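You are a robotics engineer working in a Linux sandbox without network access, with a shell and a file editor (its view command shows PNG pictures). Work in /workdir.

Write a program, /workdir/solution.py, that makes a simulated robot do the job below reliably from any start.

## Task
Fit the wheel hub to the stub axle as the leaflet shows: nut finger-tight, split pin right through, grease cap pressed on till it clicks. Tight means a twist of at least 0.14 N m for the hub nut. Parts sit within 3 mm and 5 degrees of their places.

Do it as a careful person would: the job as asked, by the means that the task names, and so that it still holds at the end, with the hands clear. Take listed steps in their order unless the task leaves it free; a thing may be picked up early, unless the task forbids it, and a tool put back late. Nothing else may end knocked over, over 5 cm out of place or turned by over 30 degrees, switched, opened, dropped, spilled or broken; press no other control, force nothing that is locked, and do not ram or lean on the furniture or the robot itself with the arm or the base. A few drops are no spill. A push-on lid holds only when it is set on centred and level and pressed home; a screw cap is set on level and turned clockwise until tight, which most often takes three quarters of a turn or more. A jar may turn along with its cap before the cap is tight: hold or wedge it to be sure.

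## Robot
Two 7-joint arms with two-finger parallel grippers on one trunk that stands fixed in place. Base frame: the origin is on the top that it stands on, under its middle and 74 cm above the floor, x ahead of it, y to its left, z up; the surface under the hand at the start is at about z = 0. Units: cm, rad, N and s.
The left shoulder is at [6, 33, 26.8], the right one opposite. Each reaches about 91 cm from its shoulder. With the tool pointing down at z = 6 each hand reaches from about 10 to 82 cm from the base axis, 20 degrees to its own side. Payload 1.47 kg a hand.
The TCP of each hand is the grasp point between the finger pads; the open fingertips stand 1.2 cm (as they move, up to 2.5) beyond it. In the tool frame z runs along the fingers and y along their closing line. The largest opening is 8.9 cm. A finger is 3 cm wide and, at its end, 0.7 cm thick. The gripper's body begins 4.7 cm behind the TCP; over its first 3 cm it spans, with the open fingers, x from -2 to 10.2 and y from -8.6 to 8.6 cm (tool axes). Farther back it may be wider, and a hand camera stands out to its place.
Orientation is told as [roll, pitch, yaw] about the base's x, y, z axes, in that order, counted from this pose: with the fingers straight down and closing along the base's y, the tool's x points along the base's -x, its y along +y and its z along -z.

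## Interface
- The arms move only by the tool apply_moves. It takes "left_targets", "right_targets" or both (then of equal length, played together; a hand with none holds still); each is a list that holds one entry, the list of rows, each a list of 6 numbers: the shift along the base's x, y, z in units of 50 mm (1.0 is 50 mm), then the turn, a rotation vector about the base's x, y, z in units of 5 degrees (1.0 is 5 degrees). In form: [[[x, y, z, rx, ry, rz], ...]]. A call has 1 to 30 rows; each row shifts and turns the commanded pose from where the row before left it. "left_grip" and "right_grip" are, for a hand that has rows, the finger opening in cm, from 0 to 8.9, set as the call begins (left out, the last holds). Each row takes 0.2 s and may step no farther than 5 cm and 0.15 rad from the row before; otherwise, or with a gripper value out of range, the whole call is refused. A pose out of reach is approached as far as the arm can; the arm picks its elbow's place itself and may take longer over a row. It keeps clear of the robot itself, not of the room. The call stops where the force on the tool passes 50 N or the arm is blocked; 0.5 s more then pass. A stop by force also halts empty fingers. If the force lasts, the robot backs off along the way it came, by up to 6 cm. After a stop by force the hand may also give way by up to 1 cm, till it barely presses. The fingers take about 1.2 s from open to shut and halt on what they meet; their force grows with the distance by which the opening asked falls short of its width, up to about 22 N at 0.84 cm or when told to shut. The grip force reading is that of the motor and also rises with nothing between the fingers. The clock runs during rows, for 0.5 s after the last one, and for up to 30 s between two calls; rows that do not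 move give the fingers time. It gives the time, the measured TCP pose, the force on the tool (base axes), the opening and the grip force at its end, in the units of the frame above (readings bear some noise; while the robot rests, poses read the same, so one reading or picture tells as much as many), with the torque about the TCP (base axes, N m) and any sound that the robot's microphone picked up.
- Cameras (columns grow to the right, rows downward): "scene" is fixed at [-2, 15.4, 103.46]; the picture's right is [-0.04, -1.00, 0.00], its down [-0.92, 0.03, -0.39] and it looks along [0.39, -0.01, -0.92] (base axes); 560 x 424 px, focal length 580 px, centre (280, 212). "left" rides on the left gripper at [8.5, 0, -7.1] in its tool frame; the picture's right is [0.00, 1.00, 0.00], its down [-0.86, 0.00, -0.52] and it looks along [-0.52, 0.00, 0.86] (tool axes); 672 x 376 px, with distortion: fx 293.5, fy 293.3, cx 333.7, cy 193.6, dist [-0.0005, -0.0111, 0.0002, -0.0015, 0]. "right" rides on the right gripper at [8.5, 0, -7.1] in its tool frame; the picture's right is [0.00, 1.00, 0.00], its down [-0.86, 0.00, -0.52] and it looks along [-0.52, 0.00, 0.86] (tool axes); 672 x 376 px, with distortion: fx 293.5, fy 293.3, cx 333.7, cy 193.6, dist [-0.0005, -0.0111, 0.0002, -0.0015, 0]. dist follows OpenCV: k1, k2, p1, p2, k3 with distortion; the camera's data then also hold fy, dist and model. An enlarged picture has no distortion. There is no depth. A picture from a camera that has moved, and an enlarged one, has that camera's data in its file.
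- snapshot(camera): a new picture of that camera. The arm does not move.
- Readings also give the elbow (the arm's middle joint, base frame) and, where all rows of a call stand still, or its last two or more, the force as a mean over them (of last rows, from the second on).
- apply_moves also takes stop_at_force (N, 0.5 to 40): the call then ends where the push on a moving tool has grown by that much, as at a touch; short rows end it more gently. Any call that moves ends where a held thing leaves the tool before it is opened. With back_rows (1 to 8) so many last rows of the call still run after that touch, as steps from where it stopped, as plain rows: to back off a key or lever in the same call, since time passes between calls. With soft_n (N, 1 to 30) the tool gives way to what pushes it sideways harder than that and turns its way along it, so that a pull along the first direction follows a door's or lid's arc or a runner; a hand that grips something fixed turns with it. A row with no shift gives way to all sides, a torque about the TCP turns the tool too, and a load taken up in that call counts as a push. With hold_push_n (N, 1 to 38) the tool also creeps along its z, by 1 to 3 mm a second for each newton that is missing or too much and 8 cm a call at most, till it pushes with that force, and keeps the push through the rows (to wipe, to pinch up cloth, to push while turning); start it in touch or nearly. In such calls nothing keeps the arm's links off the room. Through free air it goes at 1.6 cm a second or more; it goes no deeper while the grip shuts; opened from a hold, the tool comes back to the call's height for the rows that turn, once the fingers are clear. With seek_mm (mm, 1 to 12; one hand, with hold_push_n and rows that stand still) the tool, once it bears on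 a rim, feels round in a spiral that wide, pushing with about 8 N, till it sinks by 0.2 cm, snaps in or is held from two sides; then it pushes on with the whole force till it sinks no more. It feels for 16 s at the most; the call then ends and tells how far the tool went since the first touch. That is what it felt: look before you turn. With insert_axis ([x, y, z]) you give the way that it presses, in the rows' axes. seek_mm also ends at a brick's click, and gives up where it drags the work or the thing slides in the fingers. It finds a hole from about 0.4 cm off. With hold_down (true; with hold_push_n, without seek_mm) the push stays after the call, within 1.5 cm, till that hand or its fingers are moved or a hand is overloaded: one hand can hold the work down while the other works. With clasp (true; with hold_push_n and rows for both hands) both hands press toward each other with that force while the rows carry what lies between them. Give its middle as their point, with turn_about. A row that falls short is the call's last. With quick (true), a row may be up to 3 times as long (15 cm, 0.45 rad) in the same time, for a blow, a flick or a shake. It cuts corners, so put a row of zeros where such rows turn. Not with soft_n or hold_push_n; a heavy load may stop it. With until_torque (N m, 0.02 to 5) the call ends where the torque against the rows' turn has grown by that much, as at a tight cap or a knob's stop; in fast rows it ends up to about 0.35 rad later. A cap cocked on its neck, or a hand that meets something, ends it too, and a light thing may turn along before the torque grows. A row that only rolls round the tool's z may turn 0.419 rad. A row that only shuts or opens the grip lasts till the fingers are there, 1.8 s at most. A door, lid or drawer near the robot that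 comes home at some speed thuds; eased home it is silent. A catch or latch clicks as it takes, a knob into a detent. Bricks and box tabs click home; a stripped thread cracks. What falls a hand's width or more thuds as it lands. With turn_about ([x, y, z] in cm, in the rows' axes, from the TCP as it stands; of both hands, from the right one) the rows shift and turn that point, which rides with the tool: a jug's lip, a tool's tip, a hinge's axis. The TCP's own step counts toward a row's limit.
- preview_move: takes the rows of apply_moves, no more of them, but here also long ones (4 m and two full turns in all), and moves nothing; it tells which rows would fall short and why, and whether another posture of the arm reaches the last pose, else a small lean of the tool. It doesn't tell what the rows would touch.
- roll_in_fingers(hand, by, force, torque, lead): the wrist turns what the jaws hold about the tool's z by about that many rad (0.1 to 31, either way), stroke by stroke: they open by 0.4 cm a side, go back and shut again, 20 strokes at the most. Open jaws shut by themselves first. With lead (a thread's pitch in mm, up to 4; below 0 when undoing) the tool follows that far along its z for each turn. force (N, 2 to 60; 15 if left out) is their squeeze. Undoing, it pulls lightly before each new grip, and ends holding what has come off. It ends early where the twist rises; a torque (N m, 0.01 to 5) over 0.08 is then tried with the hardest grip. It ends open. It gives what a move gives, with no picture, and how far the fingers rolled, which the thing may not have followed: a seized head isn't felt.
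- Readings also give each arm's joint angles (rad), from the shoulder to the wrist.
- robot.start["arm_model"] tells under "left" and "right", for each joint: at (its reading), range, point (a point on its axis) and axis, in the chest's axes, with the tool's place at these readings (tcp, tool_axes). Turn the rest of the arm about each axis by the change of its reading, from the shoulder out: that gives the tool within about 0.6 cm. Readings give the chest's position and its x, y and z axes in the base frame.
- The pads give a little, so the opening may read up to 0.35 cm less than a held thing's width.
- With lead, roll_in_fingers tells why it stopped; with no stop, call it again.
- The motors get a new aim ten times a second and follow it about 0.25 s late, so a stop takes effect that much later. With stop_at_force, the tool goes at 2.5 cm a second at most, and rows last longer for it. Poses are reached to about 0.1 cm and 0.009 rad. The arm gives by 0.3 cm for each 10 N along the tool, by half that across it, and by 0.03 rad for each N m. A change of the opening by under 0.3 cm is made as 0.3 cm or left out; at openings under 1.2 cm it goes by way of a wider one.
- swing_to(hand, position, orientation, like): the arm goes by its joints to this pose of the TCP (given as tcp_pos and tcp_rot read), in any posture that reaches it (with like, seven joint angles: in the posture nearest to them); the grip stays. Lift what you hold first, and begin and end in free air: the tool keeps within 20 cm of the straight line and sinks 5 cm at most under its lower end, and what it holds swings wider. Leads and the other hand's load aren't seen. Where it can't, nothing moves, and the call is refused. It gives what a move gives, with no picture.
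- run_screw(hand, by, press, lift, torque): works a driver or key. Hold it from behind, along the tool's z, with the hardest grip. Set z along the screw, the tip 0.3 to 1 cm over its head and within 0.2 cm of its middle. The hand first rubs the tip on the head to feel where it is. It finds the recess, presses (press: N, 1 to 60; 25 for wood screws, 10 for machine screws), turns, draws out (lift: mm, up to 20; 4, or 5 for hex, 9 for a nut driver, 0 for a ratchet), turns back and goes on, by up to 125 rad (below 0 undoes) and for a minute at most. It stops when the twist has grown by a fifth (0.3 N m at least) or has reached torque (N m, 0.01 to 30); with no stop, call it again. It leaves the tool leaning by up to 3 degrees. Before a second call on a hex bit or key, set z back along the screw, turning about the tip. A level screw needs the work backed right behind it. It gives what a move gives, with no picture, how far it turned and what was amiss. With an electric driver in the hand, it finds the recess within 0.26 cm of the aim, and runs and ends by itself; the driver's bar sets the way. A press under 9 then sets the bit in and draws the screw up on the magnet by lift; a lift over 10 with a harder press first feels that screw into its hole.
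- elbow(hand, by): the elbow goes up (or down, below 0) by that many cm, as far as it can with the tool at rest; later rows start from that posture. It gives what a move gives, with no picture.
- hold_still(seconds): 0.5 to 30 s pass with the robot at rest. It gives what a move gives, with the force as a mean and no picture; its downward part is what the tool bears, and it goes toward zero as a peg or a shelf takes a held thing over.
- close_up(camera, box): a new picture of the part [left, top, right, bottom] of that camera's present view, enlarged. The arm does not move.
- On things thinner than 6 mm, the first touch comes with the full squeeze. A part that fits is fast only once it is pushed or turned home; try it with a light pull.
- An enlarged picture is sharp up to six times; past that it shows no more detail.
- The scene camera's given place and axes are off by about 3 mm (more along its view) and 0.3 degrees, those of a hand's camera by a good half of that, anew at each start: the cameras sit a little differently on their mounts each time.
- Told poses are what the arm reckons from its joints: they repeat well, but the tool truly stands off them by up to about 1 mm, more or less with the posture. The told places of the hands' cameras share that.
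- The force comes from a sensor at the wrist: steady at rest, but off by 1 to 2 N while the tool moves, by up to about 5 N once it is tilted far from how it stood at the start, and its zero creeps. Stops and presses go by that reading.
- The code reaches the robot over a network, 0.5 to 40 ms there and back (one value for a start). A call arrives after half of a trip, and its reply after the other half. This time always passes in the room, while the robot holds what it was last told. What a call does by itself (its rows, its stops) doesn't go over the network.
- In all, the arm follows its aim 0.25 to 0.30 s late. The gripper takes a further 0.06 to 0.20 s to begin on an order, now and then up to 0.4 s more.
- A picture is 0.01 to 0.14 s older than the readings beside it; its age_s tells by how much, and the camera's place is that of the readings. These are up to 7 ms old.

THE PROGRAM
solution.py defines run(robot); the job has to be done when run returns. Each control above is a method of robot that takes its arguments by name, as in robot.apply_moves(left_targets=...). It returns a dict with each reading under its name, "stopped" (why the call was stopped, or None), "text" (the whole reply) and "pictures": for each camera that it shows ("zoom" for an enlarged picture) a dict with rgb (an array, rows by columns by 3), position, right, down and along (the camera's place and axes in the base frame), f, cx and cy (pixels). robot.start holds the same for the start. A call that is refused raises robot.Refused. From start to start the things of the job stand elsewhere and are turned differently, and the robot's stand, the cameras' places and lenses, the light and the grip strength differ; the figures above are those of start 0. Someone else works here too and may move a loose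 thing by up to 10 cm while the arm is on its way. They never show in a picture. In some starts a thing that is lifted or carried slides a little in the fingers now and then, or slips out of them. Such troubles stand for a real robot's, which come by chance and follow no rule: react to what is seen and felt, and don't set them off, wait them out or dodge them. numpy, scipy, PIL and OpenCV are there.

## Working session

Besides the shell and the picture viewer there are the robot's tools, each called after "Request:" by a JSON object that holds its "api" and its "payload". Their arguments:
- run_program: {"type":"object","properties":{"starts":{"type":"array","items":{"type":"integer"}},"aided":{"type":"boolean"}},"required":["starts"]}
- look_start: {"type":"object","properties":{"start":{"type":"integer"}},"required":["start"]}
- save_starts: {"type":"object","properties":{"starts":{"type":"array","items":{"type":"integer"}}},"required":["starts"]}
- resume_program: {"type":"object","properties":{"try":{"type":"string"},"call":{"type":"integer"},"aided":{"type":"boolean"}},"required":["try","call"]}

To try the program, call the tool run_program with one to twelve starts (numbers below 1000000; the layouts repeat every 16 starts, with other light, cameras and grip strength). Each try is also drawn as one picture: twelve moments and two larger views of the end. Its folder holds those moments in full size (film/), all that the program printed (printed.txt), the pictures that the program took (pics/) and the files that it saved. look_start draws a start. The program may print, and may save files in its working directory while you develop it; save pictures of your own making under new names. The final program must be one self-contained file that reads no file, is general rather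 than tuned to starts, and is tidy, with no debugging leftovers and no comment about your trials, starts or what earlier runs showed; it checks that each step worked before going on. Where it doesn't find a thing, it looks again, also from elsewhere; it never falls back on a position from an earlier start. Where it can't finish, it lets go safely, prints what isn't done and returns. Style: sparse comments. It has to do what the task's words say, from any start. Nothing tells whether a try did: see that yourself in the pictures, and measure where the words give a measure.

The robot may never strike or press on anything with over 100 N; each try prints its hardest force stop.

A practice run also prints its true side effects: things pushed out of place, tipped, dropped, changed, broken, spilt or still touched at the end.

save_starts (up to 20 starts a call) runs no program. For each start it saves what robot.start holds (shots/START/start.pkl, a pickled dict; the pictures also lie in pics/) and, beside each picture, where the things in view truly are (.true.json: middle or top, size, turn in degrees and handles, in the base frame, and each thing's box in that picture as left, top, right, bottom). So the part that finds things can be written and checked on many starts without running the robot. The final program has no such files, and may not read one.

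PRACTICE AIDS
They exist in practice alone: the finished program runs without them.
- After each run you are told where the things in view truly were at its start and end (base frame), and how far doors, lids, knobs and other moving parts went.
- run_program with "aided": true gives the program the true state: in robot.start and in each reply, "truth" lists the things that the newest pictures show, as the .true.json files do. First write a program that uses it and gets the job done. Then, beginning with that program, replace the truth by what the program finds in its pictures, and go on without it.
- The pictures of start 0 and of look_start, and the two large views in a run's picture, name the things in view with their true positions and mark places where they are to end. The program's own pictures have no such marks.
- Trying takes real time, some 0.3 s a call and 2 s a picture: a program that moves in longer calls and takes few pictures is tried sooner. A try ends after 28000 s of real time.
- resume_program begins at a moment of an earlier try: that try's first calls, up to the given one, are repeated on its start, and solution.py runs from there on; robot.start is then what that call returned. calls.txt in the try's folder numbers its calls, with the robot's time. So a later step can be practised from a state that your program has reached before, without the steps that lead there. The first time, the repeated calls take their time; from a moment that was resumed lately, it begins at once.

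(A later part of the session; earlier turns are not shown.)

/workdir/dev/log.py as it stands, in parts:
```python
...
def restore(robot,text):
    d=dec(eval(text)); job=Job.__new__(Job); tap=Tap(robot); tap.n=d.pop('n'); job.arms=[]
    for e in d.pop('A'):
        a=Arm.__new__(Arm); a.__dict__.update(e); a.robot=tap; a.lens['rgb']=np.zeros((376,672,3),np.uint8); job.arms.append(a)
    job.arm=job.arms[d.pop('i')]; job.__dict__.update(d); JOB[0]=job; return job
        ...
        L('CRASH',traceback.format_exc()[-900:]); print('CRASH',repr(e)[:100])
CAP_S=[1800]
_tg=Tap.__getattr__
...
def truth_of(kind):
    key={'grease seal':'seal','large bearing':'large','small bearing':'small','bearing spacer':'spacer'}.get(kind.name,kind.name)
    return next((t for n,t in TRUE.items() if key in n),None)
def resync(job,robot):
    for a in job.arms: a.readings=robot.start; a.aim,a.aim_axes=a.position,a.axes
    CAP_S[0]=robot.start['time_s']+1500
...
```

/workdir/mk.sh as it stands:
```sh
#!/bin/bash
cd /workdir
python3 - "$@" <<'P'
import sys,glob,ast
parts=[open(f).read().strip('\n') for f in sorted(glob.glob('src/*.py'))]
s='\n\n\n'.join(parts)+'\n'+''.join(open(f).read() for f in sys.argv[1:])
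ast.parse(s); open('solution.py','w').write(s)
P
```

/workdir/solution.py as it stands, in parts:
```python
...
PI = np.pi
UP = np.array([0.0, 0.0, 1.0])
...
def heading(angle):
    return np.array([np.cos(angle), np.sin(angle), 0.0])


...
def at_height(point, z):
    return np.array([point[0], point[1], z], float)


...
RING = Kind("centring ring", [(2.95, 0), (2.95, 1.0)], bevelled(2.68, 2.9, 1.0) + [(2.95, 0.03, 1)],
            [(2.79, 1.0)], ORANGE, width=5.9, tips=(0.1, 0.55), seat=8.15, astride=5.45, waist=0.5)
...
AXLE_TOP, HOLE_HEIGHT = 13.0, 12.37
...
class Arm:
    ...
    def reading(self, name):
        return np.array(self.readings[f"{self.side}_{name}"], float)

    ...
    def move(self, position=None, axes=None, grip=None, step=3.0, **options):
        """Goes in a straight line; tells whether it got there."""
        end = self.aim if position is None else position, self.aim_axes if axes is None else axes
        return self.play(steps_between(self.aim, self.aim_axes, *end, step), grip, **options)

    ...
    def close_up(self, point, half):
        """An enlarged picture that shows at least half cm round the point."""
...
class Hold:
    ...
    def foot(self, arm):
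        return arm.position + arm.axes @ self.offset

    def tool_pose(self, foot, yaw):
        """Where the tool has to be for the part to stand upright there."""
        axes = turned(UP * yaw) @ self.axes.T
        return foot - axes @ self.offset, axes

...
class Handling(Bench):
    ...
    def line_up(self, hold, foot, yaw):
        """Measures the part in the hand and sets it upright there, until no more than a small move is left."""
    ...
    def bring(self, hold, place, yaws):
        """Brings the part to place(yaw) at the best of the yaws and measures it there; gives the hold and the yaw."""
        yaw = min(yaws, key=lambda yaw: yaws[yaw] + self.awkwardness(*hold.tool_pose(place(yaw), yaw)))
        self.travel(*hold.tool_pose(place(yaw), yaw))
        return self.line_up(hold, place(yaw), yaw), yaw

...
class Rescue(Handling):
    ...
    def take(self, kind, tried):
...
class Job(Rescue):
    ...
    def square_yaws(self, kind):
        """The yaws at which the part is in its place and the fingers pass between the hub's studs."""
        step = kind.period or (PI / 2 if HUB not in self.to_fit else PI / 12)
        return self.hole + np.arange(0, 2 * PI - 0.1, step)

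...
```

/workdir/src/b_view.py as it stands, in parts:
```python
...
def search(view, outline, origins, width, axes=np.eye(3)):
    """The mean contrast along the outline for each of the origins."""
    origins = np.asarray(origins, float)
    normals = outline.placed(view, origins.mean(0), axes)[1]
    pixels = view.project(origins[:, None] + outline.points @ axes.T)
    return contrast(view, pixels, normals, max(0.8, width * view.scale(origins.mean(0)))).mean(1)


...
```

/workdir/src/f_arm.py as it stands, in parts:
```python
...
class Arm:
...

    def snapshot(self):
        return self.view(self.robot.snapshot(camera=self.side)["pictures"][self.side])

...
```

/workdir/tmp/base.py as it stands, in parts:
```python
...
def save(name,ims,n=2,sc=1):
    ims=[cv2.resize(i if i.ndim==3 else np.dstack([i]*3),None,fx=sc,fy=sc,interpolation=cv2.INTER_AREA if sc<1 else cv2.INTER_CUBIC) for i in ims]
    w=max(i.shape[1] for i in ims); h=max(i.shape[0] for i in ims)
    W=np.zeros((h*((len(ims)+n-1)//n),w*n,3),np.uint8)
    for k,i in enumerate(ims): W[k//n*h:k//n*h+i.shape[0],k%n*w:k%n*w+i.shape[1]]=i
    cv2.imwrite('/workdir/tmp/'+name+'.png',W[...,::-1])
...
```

View /workdir/runs/054_start113/film.png

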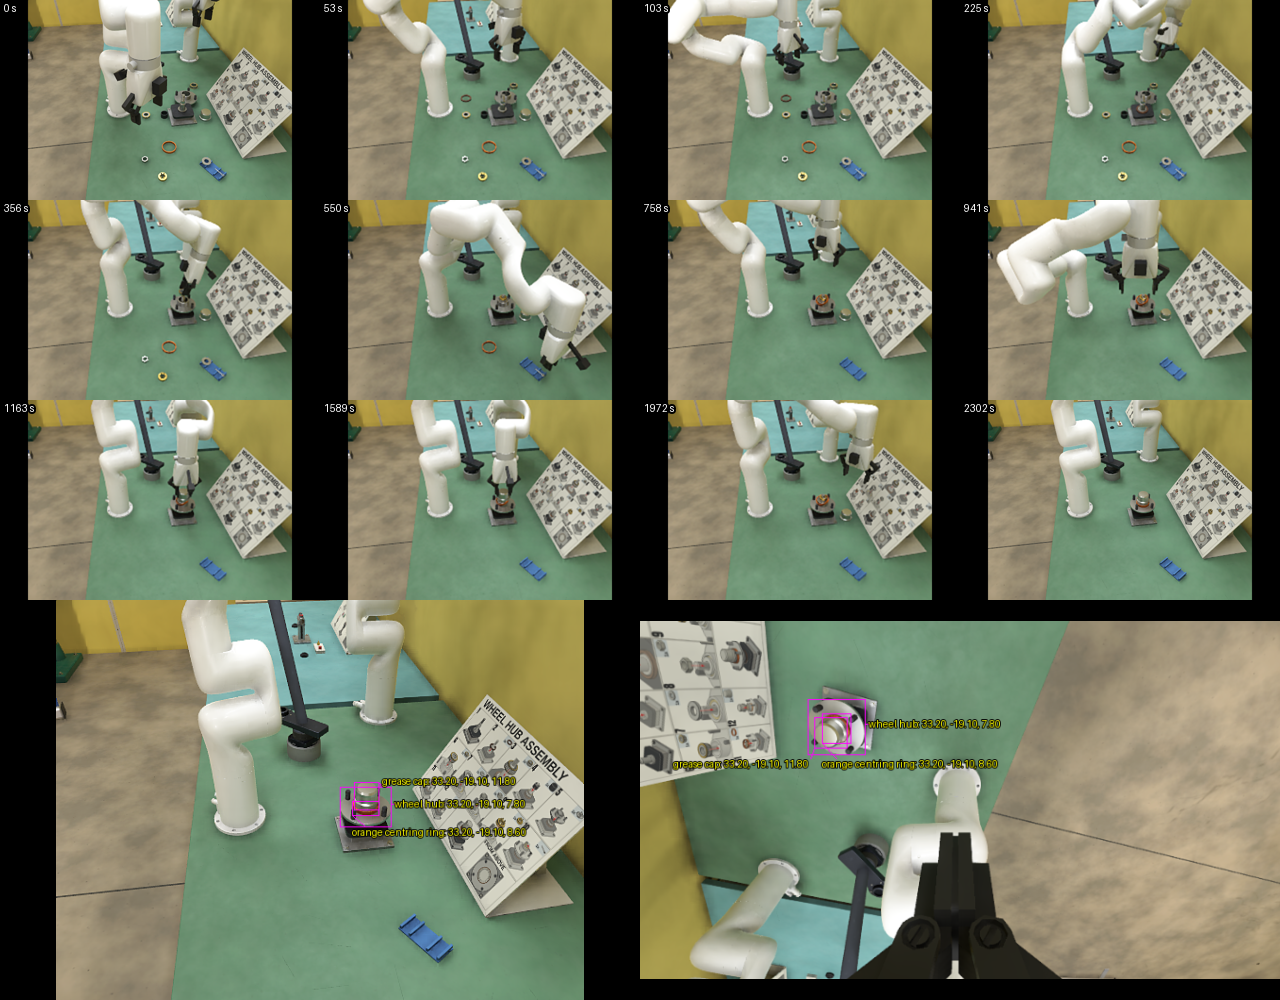

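```bash
cd /workdir; tail -40 runs/054_start113/calls.txt | tr '\n' ';'; cat runs/054_start113/printed.txt; sed -i 's/CAP_S=\[1800\]/CAP_S=[2500]/' dev/log.py; ./mk.sh dev/log.py
```

```text
1379 2226.8 s apply_moves;1380 2227.5 s apply_moves;1381 2227.6 s close_up;1382 2233.2 s apply_moves;1383 2234.0 s apply_moves;1384 2234.8 s apply_moves;1385 2234.8 s close_up;1386 2235.7 s apply_moves;1387 2238.8 s apply_moves;1388 2239.6 s apply_moves;1389 2239.7 s close_up;1390 2254.7 s apply_moves;1391 2260.4 s apply_moves;1392 2261.6 s swing_to;1393 2263.2 s apply_moves;1394 2263.2 s close_up;1395 2264.0 s apply_moves;1396 2266.8 s apply_moves;1397 2268.8 s apply_moves;1398 2270.7 s apply_moves;1399 2272.3 s apply_moves;1400 2273.8 s apply_moves;1401 2278.2 s apply_moves;1402 2279.3 s swing_to;1403 2280.1 s apply_moves;1404 2280.1 s close_up;1405 2281.0 s apply_moves;1406 2281.8 s apply_moves;1407 2285.5 s apply_moves;1408 2286.7 s apply_moves;1409 2288.1 s apply_moves;1410 2288.1 s close_up;1411 2289.1 s apply_moves;1412 2290.7 s apply_moves;1413 2291.5 s apply_moves;1414 2294.0 s apply_moves;1415 2295.0 s apply_moves;1416 2298.4 s apply_moves;1417 2301.0 s apply_moves;1418 2302.4 s swing_to;
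```

```bash
cd /workdir && sed -i 's/CAP_S=\[2500\]/CAP_S=[1250]/' dev/log.py; ./mk.sh dev/log.py
```

```text
(no output)
```

Request:
{"api": "run_program", "payload": {"starts": [112,113,115,116], "aided": true}}

```text
start 112: the program ran to its end; ended at 861 s after 541 calls; force stops 0; side effects: none; picture: runs/055_start112/film.png
truly, at the start (base frame, cm): brown grease seal middle [30.3, 34.1, 0.4], turned -131.0 degrees; large taper bearing middle [57.2, 23.4, 0.8], turned 108.0 degrees; black bearing spacer middle [37.2, 23.3, 1.1], turned 34.0 degrees; wheel hub middle [47.9, 13.7, 2.7], turned 133.0 degrees; small taper bearing middle [46.4, 41.8, 0.7], turned -117.0 degrees; thrust washer middle [30.2, -6.7, 1.5], turned -117.0 degrees; slotted nut lock middle [18.1, 12.1, 0.9], turned 91.0 degrees; split pin middle [27.4, -12.2, 1.5], turned -117.0 degrees; orange centring ring middle [12.4, 19.0, 0.5], turned -136.0 degrees; hub nut middle [12.6, 6.0, 0.5], turned -91.0 degrees; grease cap middle [26.4, 5.5, 1.9], turned -73.0 degrees; ribbed parts rest middle [28.7, -9.6, 0.7], turned -117.0 degrees; leaflet middle [60.0, -0.7, 13.3], turned -140.0 degrees
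truly, at the end (base frame, cm): wheel hub middle [33.9, 12.8, 7.8], turned 44.0 degrees; split pin middle [34.0, 12.8, 12.2], turned -136.0 degrees; orange centring ring middle [33.9, 12.8, 8.6], turned -116.0 degrees; grease cap middle [33.9, 12.8, 11.6], turned -3.0 degrees
TROUBLE 122.1 a part slipped out of the fingers
TROUBLE 687.5 the split pin is not in the hand as it should be

start 113: the program ran to its end; ended at 681 s after 433 calls; force stops 0; side effects: none; picture: runs/055_start113/film.png
truly, at the start (base frame, cm): large taper bearing middle [25.4, 5.6, 0.8], turned 139.0 degrees; black bearing spacer middle [26.6, -24.0, 1.1], turned -148.0 degrees; wheel hub middle [28.7, -8.5, 2.7], turned -29.0 degrees; small taper bearing middle [19.6, -29.3, 0.7], turned 65.0 degrees; thrust washer middle [55.1, -36.1, 1.5], turned -13.0 degrees; slotted nut lock middle [45.3, -50.9, 0.9], turned 125.0 degrees; split pin middle [61.2, -37.5, 1.5], turned -13.0 degrees; orange centring ring middle [39.3, -38.3, 0.5], turned -68.0 degrees; hub nut middle [35.3, -49.0, 0.5], turned 42.0 degrees; grease cap middle [42.5, -13.0, 1.9], turned -44.0 degrees; ribbed parts rest middle [58.3, -36.8, 0.7], turned -13.0 degrees; leaflet middle [56.7, -4.3, 13.3], turned -43.0 degrees
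truly, at the end (base frame, cm): brown grease seal middle [33.2, -19.1, 4.6], turned -35.0 degrees; large taper bearing middle [33.2, -19.1, 5.8], turned 76.0 degrees; black bearing spacer middle [33.2, -19.1, 7.6], turned 16.0 degrees; wheel hub middle [33.2, -19.1, 7.8], turned 46.0 degrees; small taper bearing middle [33.2, -19.1, 9.5], turned 120.0 degrees; thrust washer middle [33.2, -19.1, 10.4], turned 36.0 degrees; slotted nut lock middle [33.2, -19.2, 11.9], turned -165.0 degrees; orange centring ring middle [33.2, -19.1, 8.6], turned -13.0 degrees; hub nut middle [33.2, -19.1, 11.2], turned 105.0 degrees; grease cap middle [33.2, -19.1, 11.6], turned 11.0 degrees
TROUBLE 84.9 the hand could not get at the grease seal

start 115: the program ran to its end; ended at 719 s after 469 calls; force stops 0; side effects: none; picture: runs/055_start115/film.png
truly, at the start (base frame, cm): brown grease seal middle [14.5, 24.8, 0.4], turned -71.0 degrees; large taper bearing middle [37.4, 47.8, 0.8], turned 4.0 degrees; black bearing spacer middle [30.0, 44.7, 1.1], turned 105.0 degrees; wheel hub middle [29.5, 33.2, 2.7], turned -29.0 degrees; thrust washer middle [22.0, 3.4, 1.5], turned -118.0 degrees; slotted nut lock middle [11.5, -4.0, 0.9], turned -28.0 degrees; split pin middle [19.0, -2.0, 1.5], turned -118.0 degrees; orange centring ring middle [25.1, -12.9, 0.5], turned 69.0 degrees; hub nut middle [4.7, 17.2, 0.5], turned -38.0 degrees; grease cap middle [20.3, 13.5, 1.9], turned -40.0 degrees; leaflet middle [52.9, 17.7, 13.3], turned -100.0 degrees; ribbed parts rest middle [20.4, 0.5, 0.7], turned -118.0 degrees
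truly, at the end (base frame, cm): wheel hub middle [25.0, 23.0, 7.8], turned -88.0 degrees; small taper bearing middle [25.0, 23.0, 9.5], turned -83.0 degrees; thrust washer middle [25.0, 23.0, 10.4], turned -28.0 degrees; slotted nut lock middle [25.1, 23.0, 11.9], turned -91.0 degrees; split pin middle [25.0, 23.1, 12.2], turned -90.0 degrees; orange centring ring middle [25.0, 23.0, 8.6], turned 134.0 degrees; grease cap middle [25.0, 23.0, 11.6], turned 49.0 degrees
TROUBLE 620.4 a part slipped out of the fingers

start 116: the program ran to its end; ended at 631 s after 436 calls; force stops 0; side effects: none; picture: runs/055_start116/film.png
truly, at the start (base frame, cm): brown grease seal middle [21.5, -21.1, 0.4], turned -90.0 degrees; large taper bearing middle [18.7, -1.3, 0.8], turned -144.0 degrees; black bearing spacer middle [17.5, -10.9, 1.1], turned -33.0 degrees; wheel hub middle [33.2, -4.7, 2.7], turned 96.0 degrees; small taper bearing middle [14.2, 13.0, 0.7], turned 156.0 degrees; thrust washer middle [58.4, -31.8, 1.5], turned -52.0 degrees; slotted nut lock middle [42.3, -43.3, 0.9], turned 137.0 degrees; split pin middle [62.2, -36.7, 1.5], turned -52.0 degrees; orange centring ring middle [74.3, -28.6, 0.5], turned 37.0 degrees; hub nut middle [42.0, -36.3, 0.5], turned -85.0 degrees; grease cap middle [33.7, -28.4, 1.9], turned -53.0 degrees; leaflet middle [58.0, 4.6, 13.3], turned -50.0 degrees; ribbed parts rest middle [60.4, -34.4, 0.7], turned -52.0 degrees
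truly, at the end (base frame, cm): brown grease seal middle [36.7, -15.5, 4.6], turned 172.0 degrees; large taper bearing middle [36.7, -15.6, 5.8], turned 137.0 degrees; black bearing spacer middle [36.8, -15.6, 7.6], turned -68.0 degrees; wheel hub middle [36.8, -15.6, 7.8], turned 46.0 degrees; small taper bearing middle [36.8, -15.6, 9.5], turned 143.0 degrees; thrust washer middle [36.8, -15.6, 10.4], turned 17.0 degrees; slotted nut lock middle [36.8, -15.6, 11.9], turned -165.0 degrees; orange centring ring middle [36.8, -15.6, 8.6], turned 76.0 degrees; hub nut middle [36.8, -15.6, 11.2], turned -15.0 degrees; grease cap middle [36.8, -15.6, 11.6], turned -32.0 degrees
TROUBLE 492.6 the nut lock does not sit in its place
```

```bash
cd /workdir && cat > tmp/pp.py <<'E'
# pp.py run t0 t1 [every] : the program's pictures between two robot times, by order of the picture calls
import sys,glob,cv2,numpy as np
from PIL import Image
d=glob.glob(f'/workdir/runs/{sys.argv[1]}*')[0]; t0,t1=map(float,sys.argv[2:4]); ev=int(sys.argv[4]) if sys.argv[4:] else 1
calls=[l.split() for l in open(d+'/calls.txt') if 'close_up' in l or 'snapshot' in l]
fs=sorted([f for f in glob.glob(d+'/pics/*.png') if not f.split('/')[-1].startswith('000')],key=lambda f:int(f.split('/')[-1].split('_')[0]))
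print(len(calls),len(fs))
ims=[]
for c,f in list((c,f) for c,f in zip(calls,fs) if t0<=float(c[1])<=t1)[::ev][:24]:
    im=np.array(Image.open(f).convert('RGB')); im=im[:,110:560] if 'zoom' in f else cv2.copyMakeBorder(cv2.resize(im,(450,252)),62,62,0,0,0)
    im=cv2.resize(im,(450,376)); cv2.putText(im,f'#{c[0]} {float(c[1]):.0f}s',(5,30),0,1.0,(255,255,0),2); ims.append(cv2.resize(im,None,fx=.55,fy=.55,interpolation=cv2.INTER_AREA))
n=6; h,w=ims[0].shape[:2]; W=np.zeros((h*((len(ims)+n-1)//n),w*n,3),np.uint8)
for k,i in enumerate(ims): W[k//n*h:k//n*h+h,k%n*w:k%n*w+w]=i
Image.fromarray(W).save('/workdir/tmp/m.png')
E
python3 tmp/pp.py 054_start113 540 1080
```

```text
260 260
```

View /workdir/tmp/m.png

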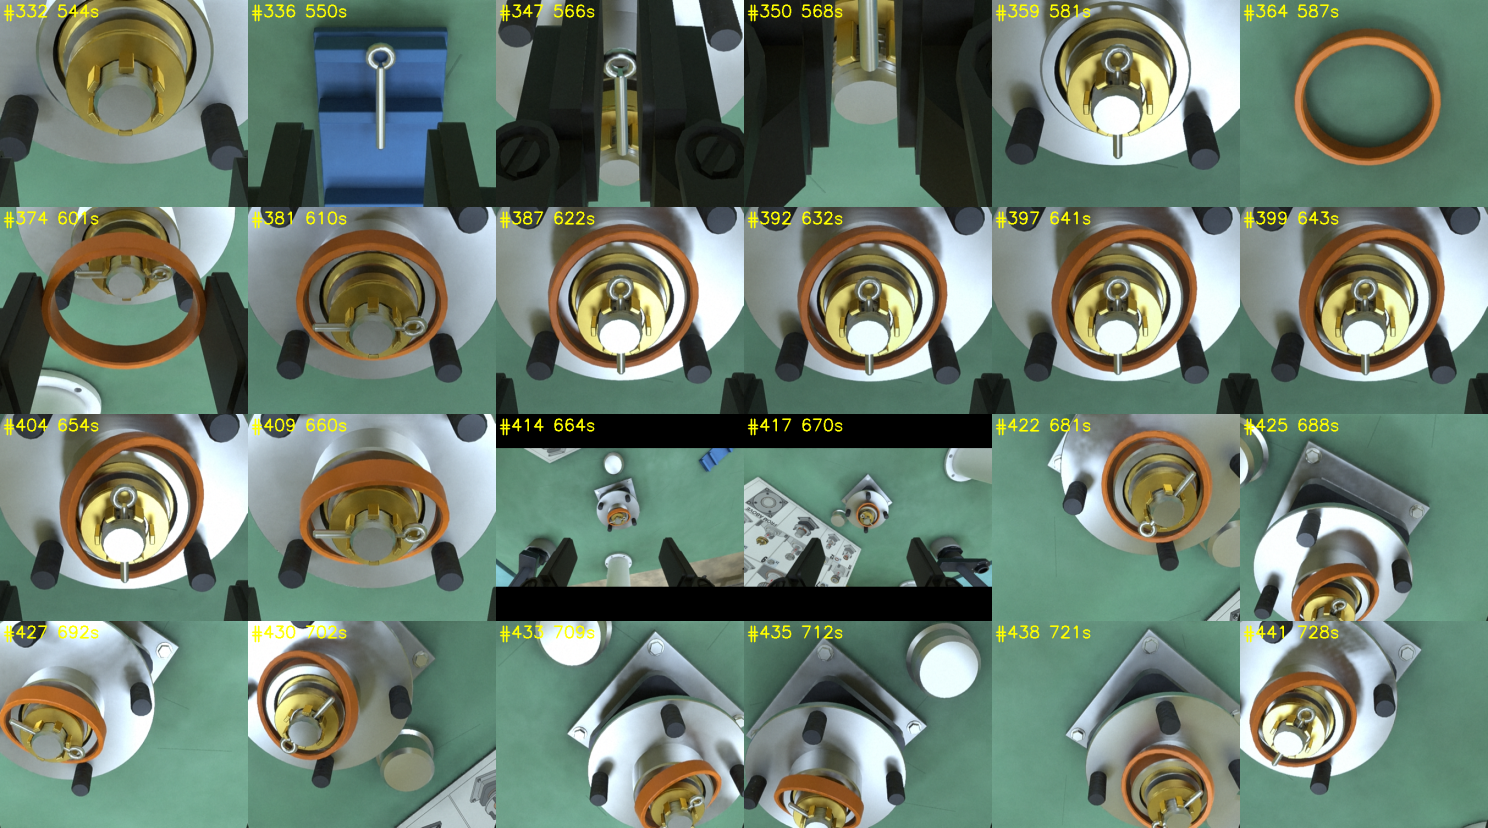

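```bash
cd /workdir && python3 tmp/pp.py 054_start113 925 1330 2; cp tmp/m.png tmp/m1.png; python3 tmp/pp.py 054_start113 2050 2310 1
```

```text
260 260
260 260
```

View /workdir/tmp/m1.png

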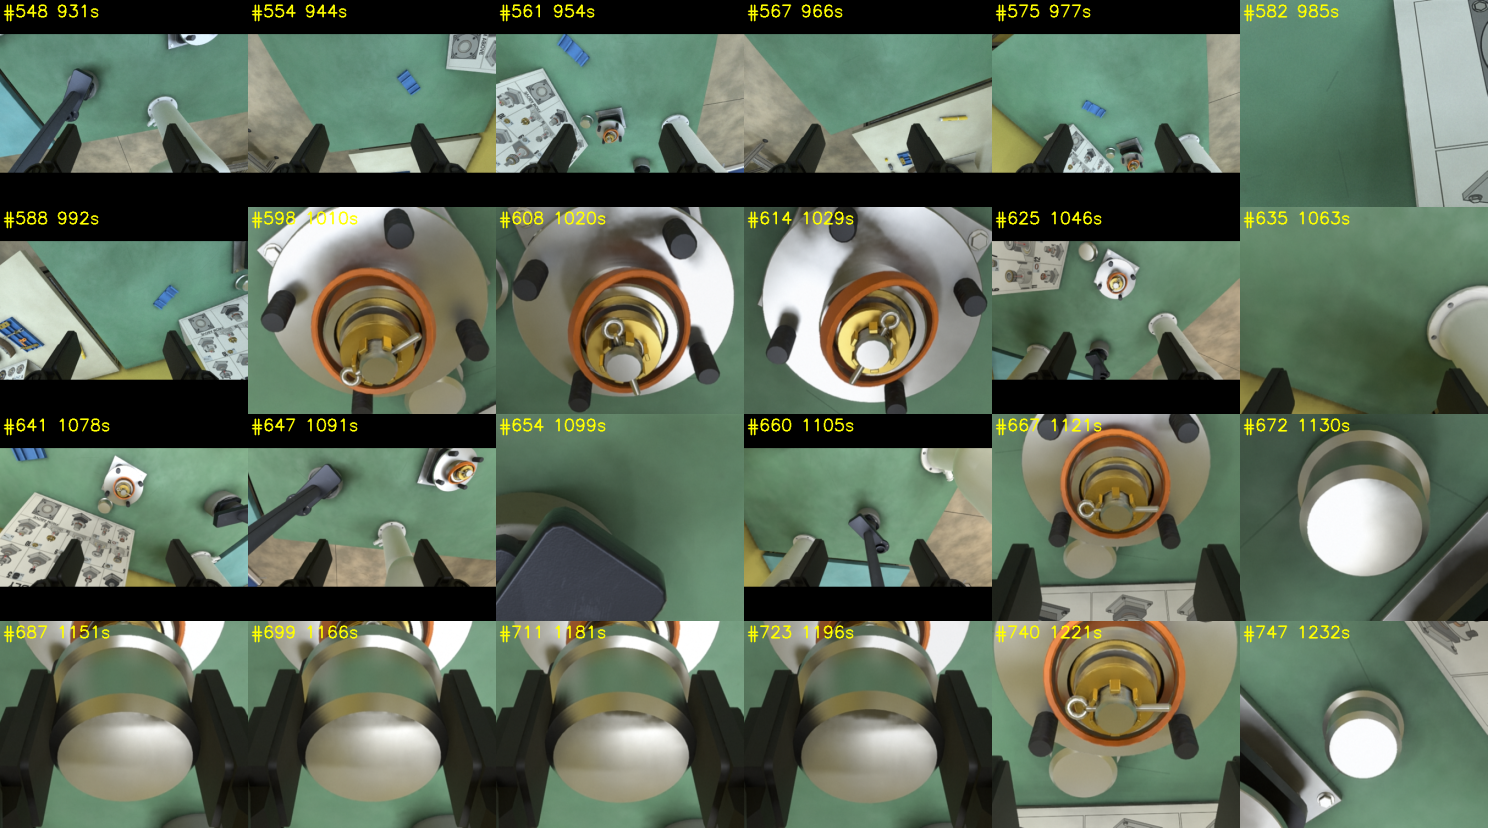

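```bash
cd /workdir && cat dev/go_on.py; grep -h "RING" runs/03[0-9]*/solution.py 2>/dev/null | grep -v "^RING\|ORDER" | sort | uniq -c | sort -rn | head -8
cat > dev/ring.py <<'E'

def run(robot):
    job=restore(robot,STATE); resync(job,robot); arm=job.arm
    hold=job.take(RING,[]); arm=job.arm
    over=arm.axle+(AXLE_TOP+0.8)*UP
    hold,yaw=job.bring(hold,lambda _:over,dict.fromkeys(job.square_yaws(RING),0))
    for dx,dy in ((0,0),(.06,0),(0,.06),(.12,0),(0,.12),(-.12,0),(0,-.12),(.18,0),(0,.18),(0,-.18),(.25,0),(0,.25)):
        aside=dx*heading(yaw)+dy*heading(yaw+PI/2)
        position,axes=hold.tool_pose(arm.axle+aside+(RING.seat-0.3)*UP,yaw)
        arm.move(at_height(position,arm.aim[2])); o=f'{dx} {dy}:'
        for force in (4,7,10):
            arm.move(position,step=0.3,stop_at_force=force); t=truth_of(RING)
            o+=f" [{force}] z{hold.foot(arm)[2]:.2f} F{arm.reading('ft_force')}"
            if arm.position[2]<position[2]+0.5: break
        arm.close_up(arm.axle+9*UP,4); t=truth_of(RING); print(o,t['centre'],t['tilt'])
        arm.move(at_height(arm.aim,hold.tool_pose(over,yaw)[0][2]),step=0.5,stop_at_force=12)
        hold=job.line_up(hold,over,yaw)
E
dev/rs 055_start113 centringring dev/ring.py
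```

```text
def run(robot):
    job = restore(robot, STATE)
    try:
        for kind in list(job.to_fit): job.fit(kind)
    except Trouble as trouble: print('Stopped', trouble)
    job.park()
runs/055_start113/state_centringring.txt call 382
```

Request:
{"api": "resume_program", "payload": {"try": "055_start113", "call": 382, "aided": true}}

```text
start 113: the program ran to its end; ended at 778 s after 132 calls; force stops 0; side effects: wh ring is still touched; picture: runs/056_start113/film.png
truly, at the start (base frame, cm): large taper bearing middle [25.4, 5.6, 0.8], turned 139.0 degrees; black bearing spacer middle [26.6, -24.0, 1.1], turned -148.0 degrees; wheel hub middle [28.7, -8.5, 2.7], turned -29.0 degrees; small taper bearing middle [19.6, -29.3, 0.7], turned 65.0 degrees; thrust washer middle [55.1, -36.1, 1.5], turned -13.0 degrees; slotted nut lock middle [45.3, -50.9, 0.9], turned 125.0 degrees; split pin middle [61.2, -37.5, 1.5], turned -13.0 degrees; orange centring ring middle [39.3, -38.3, 0.5], turned -68.0 degrees; hub nut middle [35.3, -49.0, 0.5], turned 42.0 degrees; grease cap middle [42.5, -13.0, 1.9], turned -44.0 degrees; ribbed parts rest middle [58.3, -36.8, 0.7], turned -13.0 degrees; leaflet middle [56.7, -4.3, 13.3], turned -43.0 degrees
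truly, at the end (base frame, cm): large taper bearing middle [33.2, -19.1, 5.8], turned 76.0 degrees; black bearing spacer middle [33.2, -19.1, 7.6], turned 16.0 degrees; wheel hub middle [33.1, -19.1, 7.8], turned 46.0 degrees; small taper bearing middle [33.2, -19.1, 9.5], turned 120.0 degrees; thrust washer middle [33.2, -19.1, 10.4], turned 36.0 degrees; slotted nut lock middle [33.2, -19.2, 11.9], turned -165.0 degrees; split pin middle [33.2, -19.1, 12.2], turned -45.0 degrees; orange centring ring middle [33.2, -19.1, 14.4], turned -13.0 degrees; hub nut middle [33.2, -19.1, 11.2], turned 105.0 degrees; grease cap middle [42.5, -13.0, 1.9], turned -44.0 degrees; leaflet middle [56.7, -4.3, 13.3], turned -43.0 degrees; ribbed parts rest middle [58.4, -36.8, 0.7], turned -13.0 degrees
0 0: [4] z8.09 F[ 0.  -0.3  0.8] [33.2, -19.1, 8.6] 0
0.06 0: [4] z10.20 F[ 0.1 -0.3  0.3] [7] z8.08 F[-0.1 -0.5  0.9] [33.2, -19.2, 8.6] 0
0 0.06: [4] z10.19 F[ 0.  -0.1  0.2] [7] z10.11 F[ 0.2 -0.2  0.3] [10] z9.66 F[-0.3 -0.2  0.4] [33.3, -19.1, 10.2] 11
0.12 0: [4] z9.08 F[1.4 0.7 0. ] [7] z8.22 F[-0.8  1.1  7. ] [33.2, -19.2, 8.7] 0
0 0.12: [4] z10.23 F[-0.1  0.2  0.4] [7] z10.19 F[0.2 0.2 0.1] [10] z10.19 F[1.2 1.4 0.4] [33.3, -19.1, 10.8] 9
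-0.12 0: [4] z10.25 F[0.3 0.  0.4] [7] z10.12 F[ 0.1 -0.2  0.5] [10] z10.09 F[0.3 0.  0.4] [33.3, -19.0, 10.6] 6
0 -0.12: [4] z10.33 F[ 0.7 -0.6  0.5] [7] z10.18 F[ 1.  -0.4  0.8] [10] z9.40 F[ 0.8 -2.6  0.3] [33.2, -19.1, 10.0] 7
0.18 0: [4] z11.39 F[0.4 0.2 0.5] [7] z11.39 F[0.4 0.2 0.5] [10] z11.39 F[0.4 0.2 0.4] [33.0, -19.2, 12.0] 2
0 0.18: [4] z13.22 F[0.5 0.1 0.6] [7] z13.22 F[0.5 0.1 0.6] [10] z13.22 F[0.5 0.1 0.6] [33.5, -19.2, 13.8] 5
0 -0.18: [4] z13.28 F[0.5 0.2 0.5] [7] z13.15 F[0.5 0.5 0.4] [10] z13.15 F[0.5 0.4 0.5] [33.3, -18.9, 13.8] 5
0.25 0: [4] z13.57 F[0.4 0.  0.7] [7] z13.36 F[0.5 0.1 0.8] [10] z13.35 F[0.4 0.2 0.7] [33.4, -19.1, 13.9] 5
0 0.25: [4] z13.28 F[0.3 0.2 0.6] [7] z13.29 F[0.4 0.2 0.7] [10] z13.29 F[0.3 0.3 0.6] [33.6, -19.2, 13.9] 5
```

```bash
cd /workdir && cat > tmp/ringstat.py <<'E'
import glob,re,numpy as np
rows=[]
for f in sorted(glob.glob('/workdir/runs/0[345]*/log.txt')):
    L=open(f).read().split('\n')
    try: i=next(k for k,l in enumerate(L) if 'state centring ring' in l)
    except StopIteration: continue
    j=next((k for k in range(i,len(L)) if 'fit ======== centring' in L[k] or '======== centring' in L[k]),len(L))
    seg=L[i:j]; lo=[k for k,l in enumerate(seg) if ' lower ' in l and 'foot' in l]
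    if not lo: continue
    foot=np.array(re.search(r'foot \[(.*?)\]',seg[lo[0]]).group(1).split(),float)
    oa=[l for l in seg[lo[0]:] if 'on_axle' in l]
    if not oa: continue
    tr=[re.search(r'TRUE \[(.*?)\].*tilt (\d+)',l) for l in oa]
    tr=[(float(m.group(1).split(',')[2]),int(m.group(2))) for m in tr if m]
    pit=[l for l in seg[:lo[0]] if 'measure_hold' in l][-1]; pit=re.search(r'pitch (\S+)',pit).group(1)
    rows.append((np.hypot(*foot[:2]),f.split('/')[-2],foot,pit,tr))
ok=[r for r in rows if r[4] and r[4][0][0]<8.8]
print(len(rows),'ok first',len(ok), 'mean off ok',np.mean([r[0] for r in ok]))
for r in sorted(rows,key=lambda r:r[0]):
    if not(r[4] and r[4][0][0]<8.8): print(f'{r[0]:.2f}',*r[1:])
print(np.round(sorted(r[0] for r in ok),2))
E
python3 tmp/ringstat.py
```

```text
51 ok first 42 mean off ok 0.0351801177728711
0.04 049_start83 [ 0.02  0.04 10.51] -0.2 [(10.2, 8), (8.6, 0)]
0.05 053_start105 [-0.05 -0.02 10.37] 0.1 [(10.2, 10), (10.1, 9), (10.1, 10), (10.2, 10), (10.2, 10), (10.2, 10), (10.2, 11), (10.3, 12), (10.1, 7), (8.6, 0)]
0.06 052_start97 [-0.03  0.05 10.37] -0.2 [(10.1, 7), (8.6, 0)]
0.06 053_start103 [-0.    0.06 10.47] -0.2 [(10.2, 8), (8.6, 0)]
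0.06 044_start49 [6.000e-02 1.000e-02 1.042e+01] -0.2 [(10.1, 7), (8.6, 0)]
0.06 047_start80 [-6.000e-02 -1.000e-02  1.053e+01] 0.1 [(10.1, 9), (8.6, 0)]
0.06 052_start92 [ 0.05 -0.04 10.54] -16.9 [(10.0, 7), (8.6, 0)]
0.10 052_start94 [-0.05 -0.09 10.46] -5.9 [(10.3, 22), (10.3, 22), (10.3, 22), (10.3, 23), (10.3, 24), (10.3, 24), (10.0, 6), (8.6, 0)]
0.18 037_start33 [0.13 0.12 8.35] 15.9 [(8.8, 3), (8.8, 3)]
[0.   0.01 0.01 0.01 0.01 0.01 0.01 0.01 0.01 0.01 0.02 0.02 0.02 0.02
 0.02 0.02 0.02 0.02 0.02 0.02 0.03 0.03 0.03 0.04 0.04 0.04 0.04 0.04
 0.04 0.04 0.05 0.05 0.05 0.06 0.06 0.06 0.06 0.07 0.07 0.08 0.08 0.08]
```

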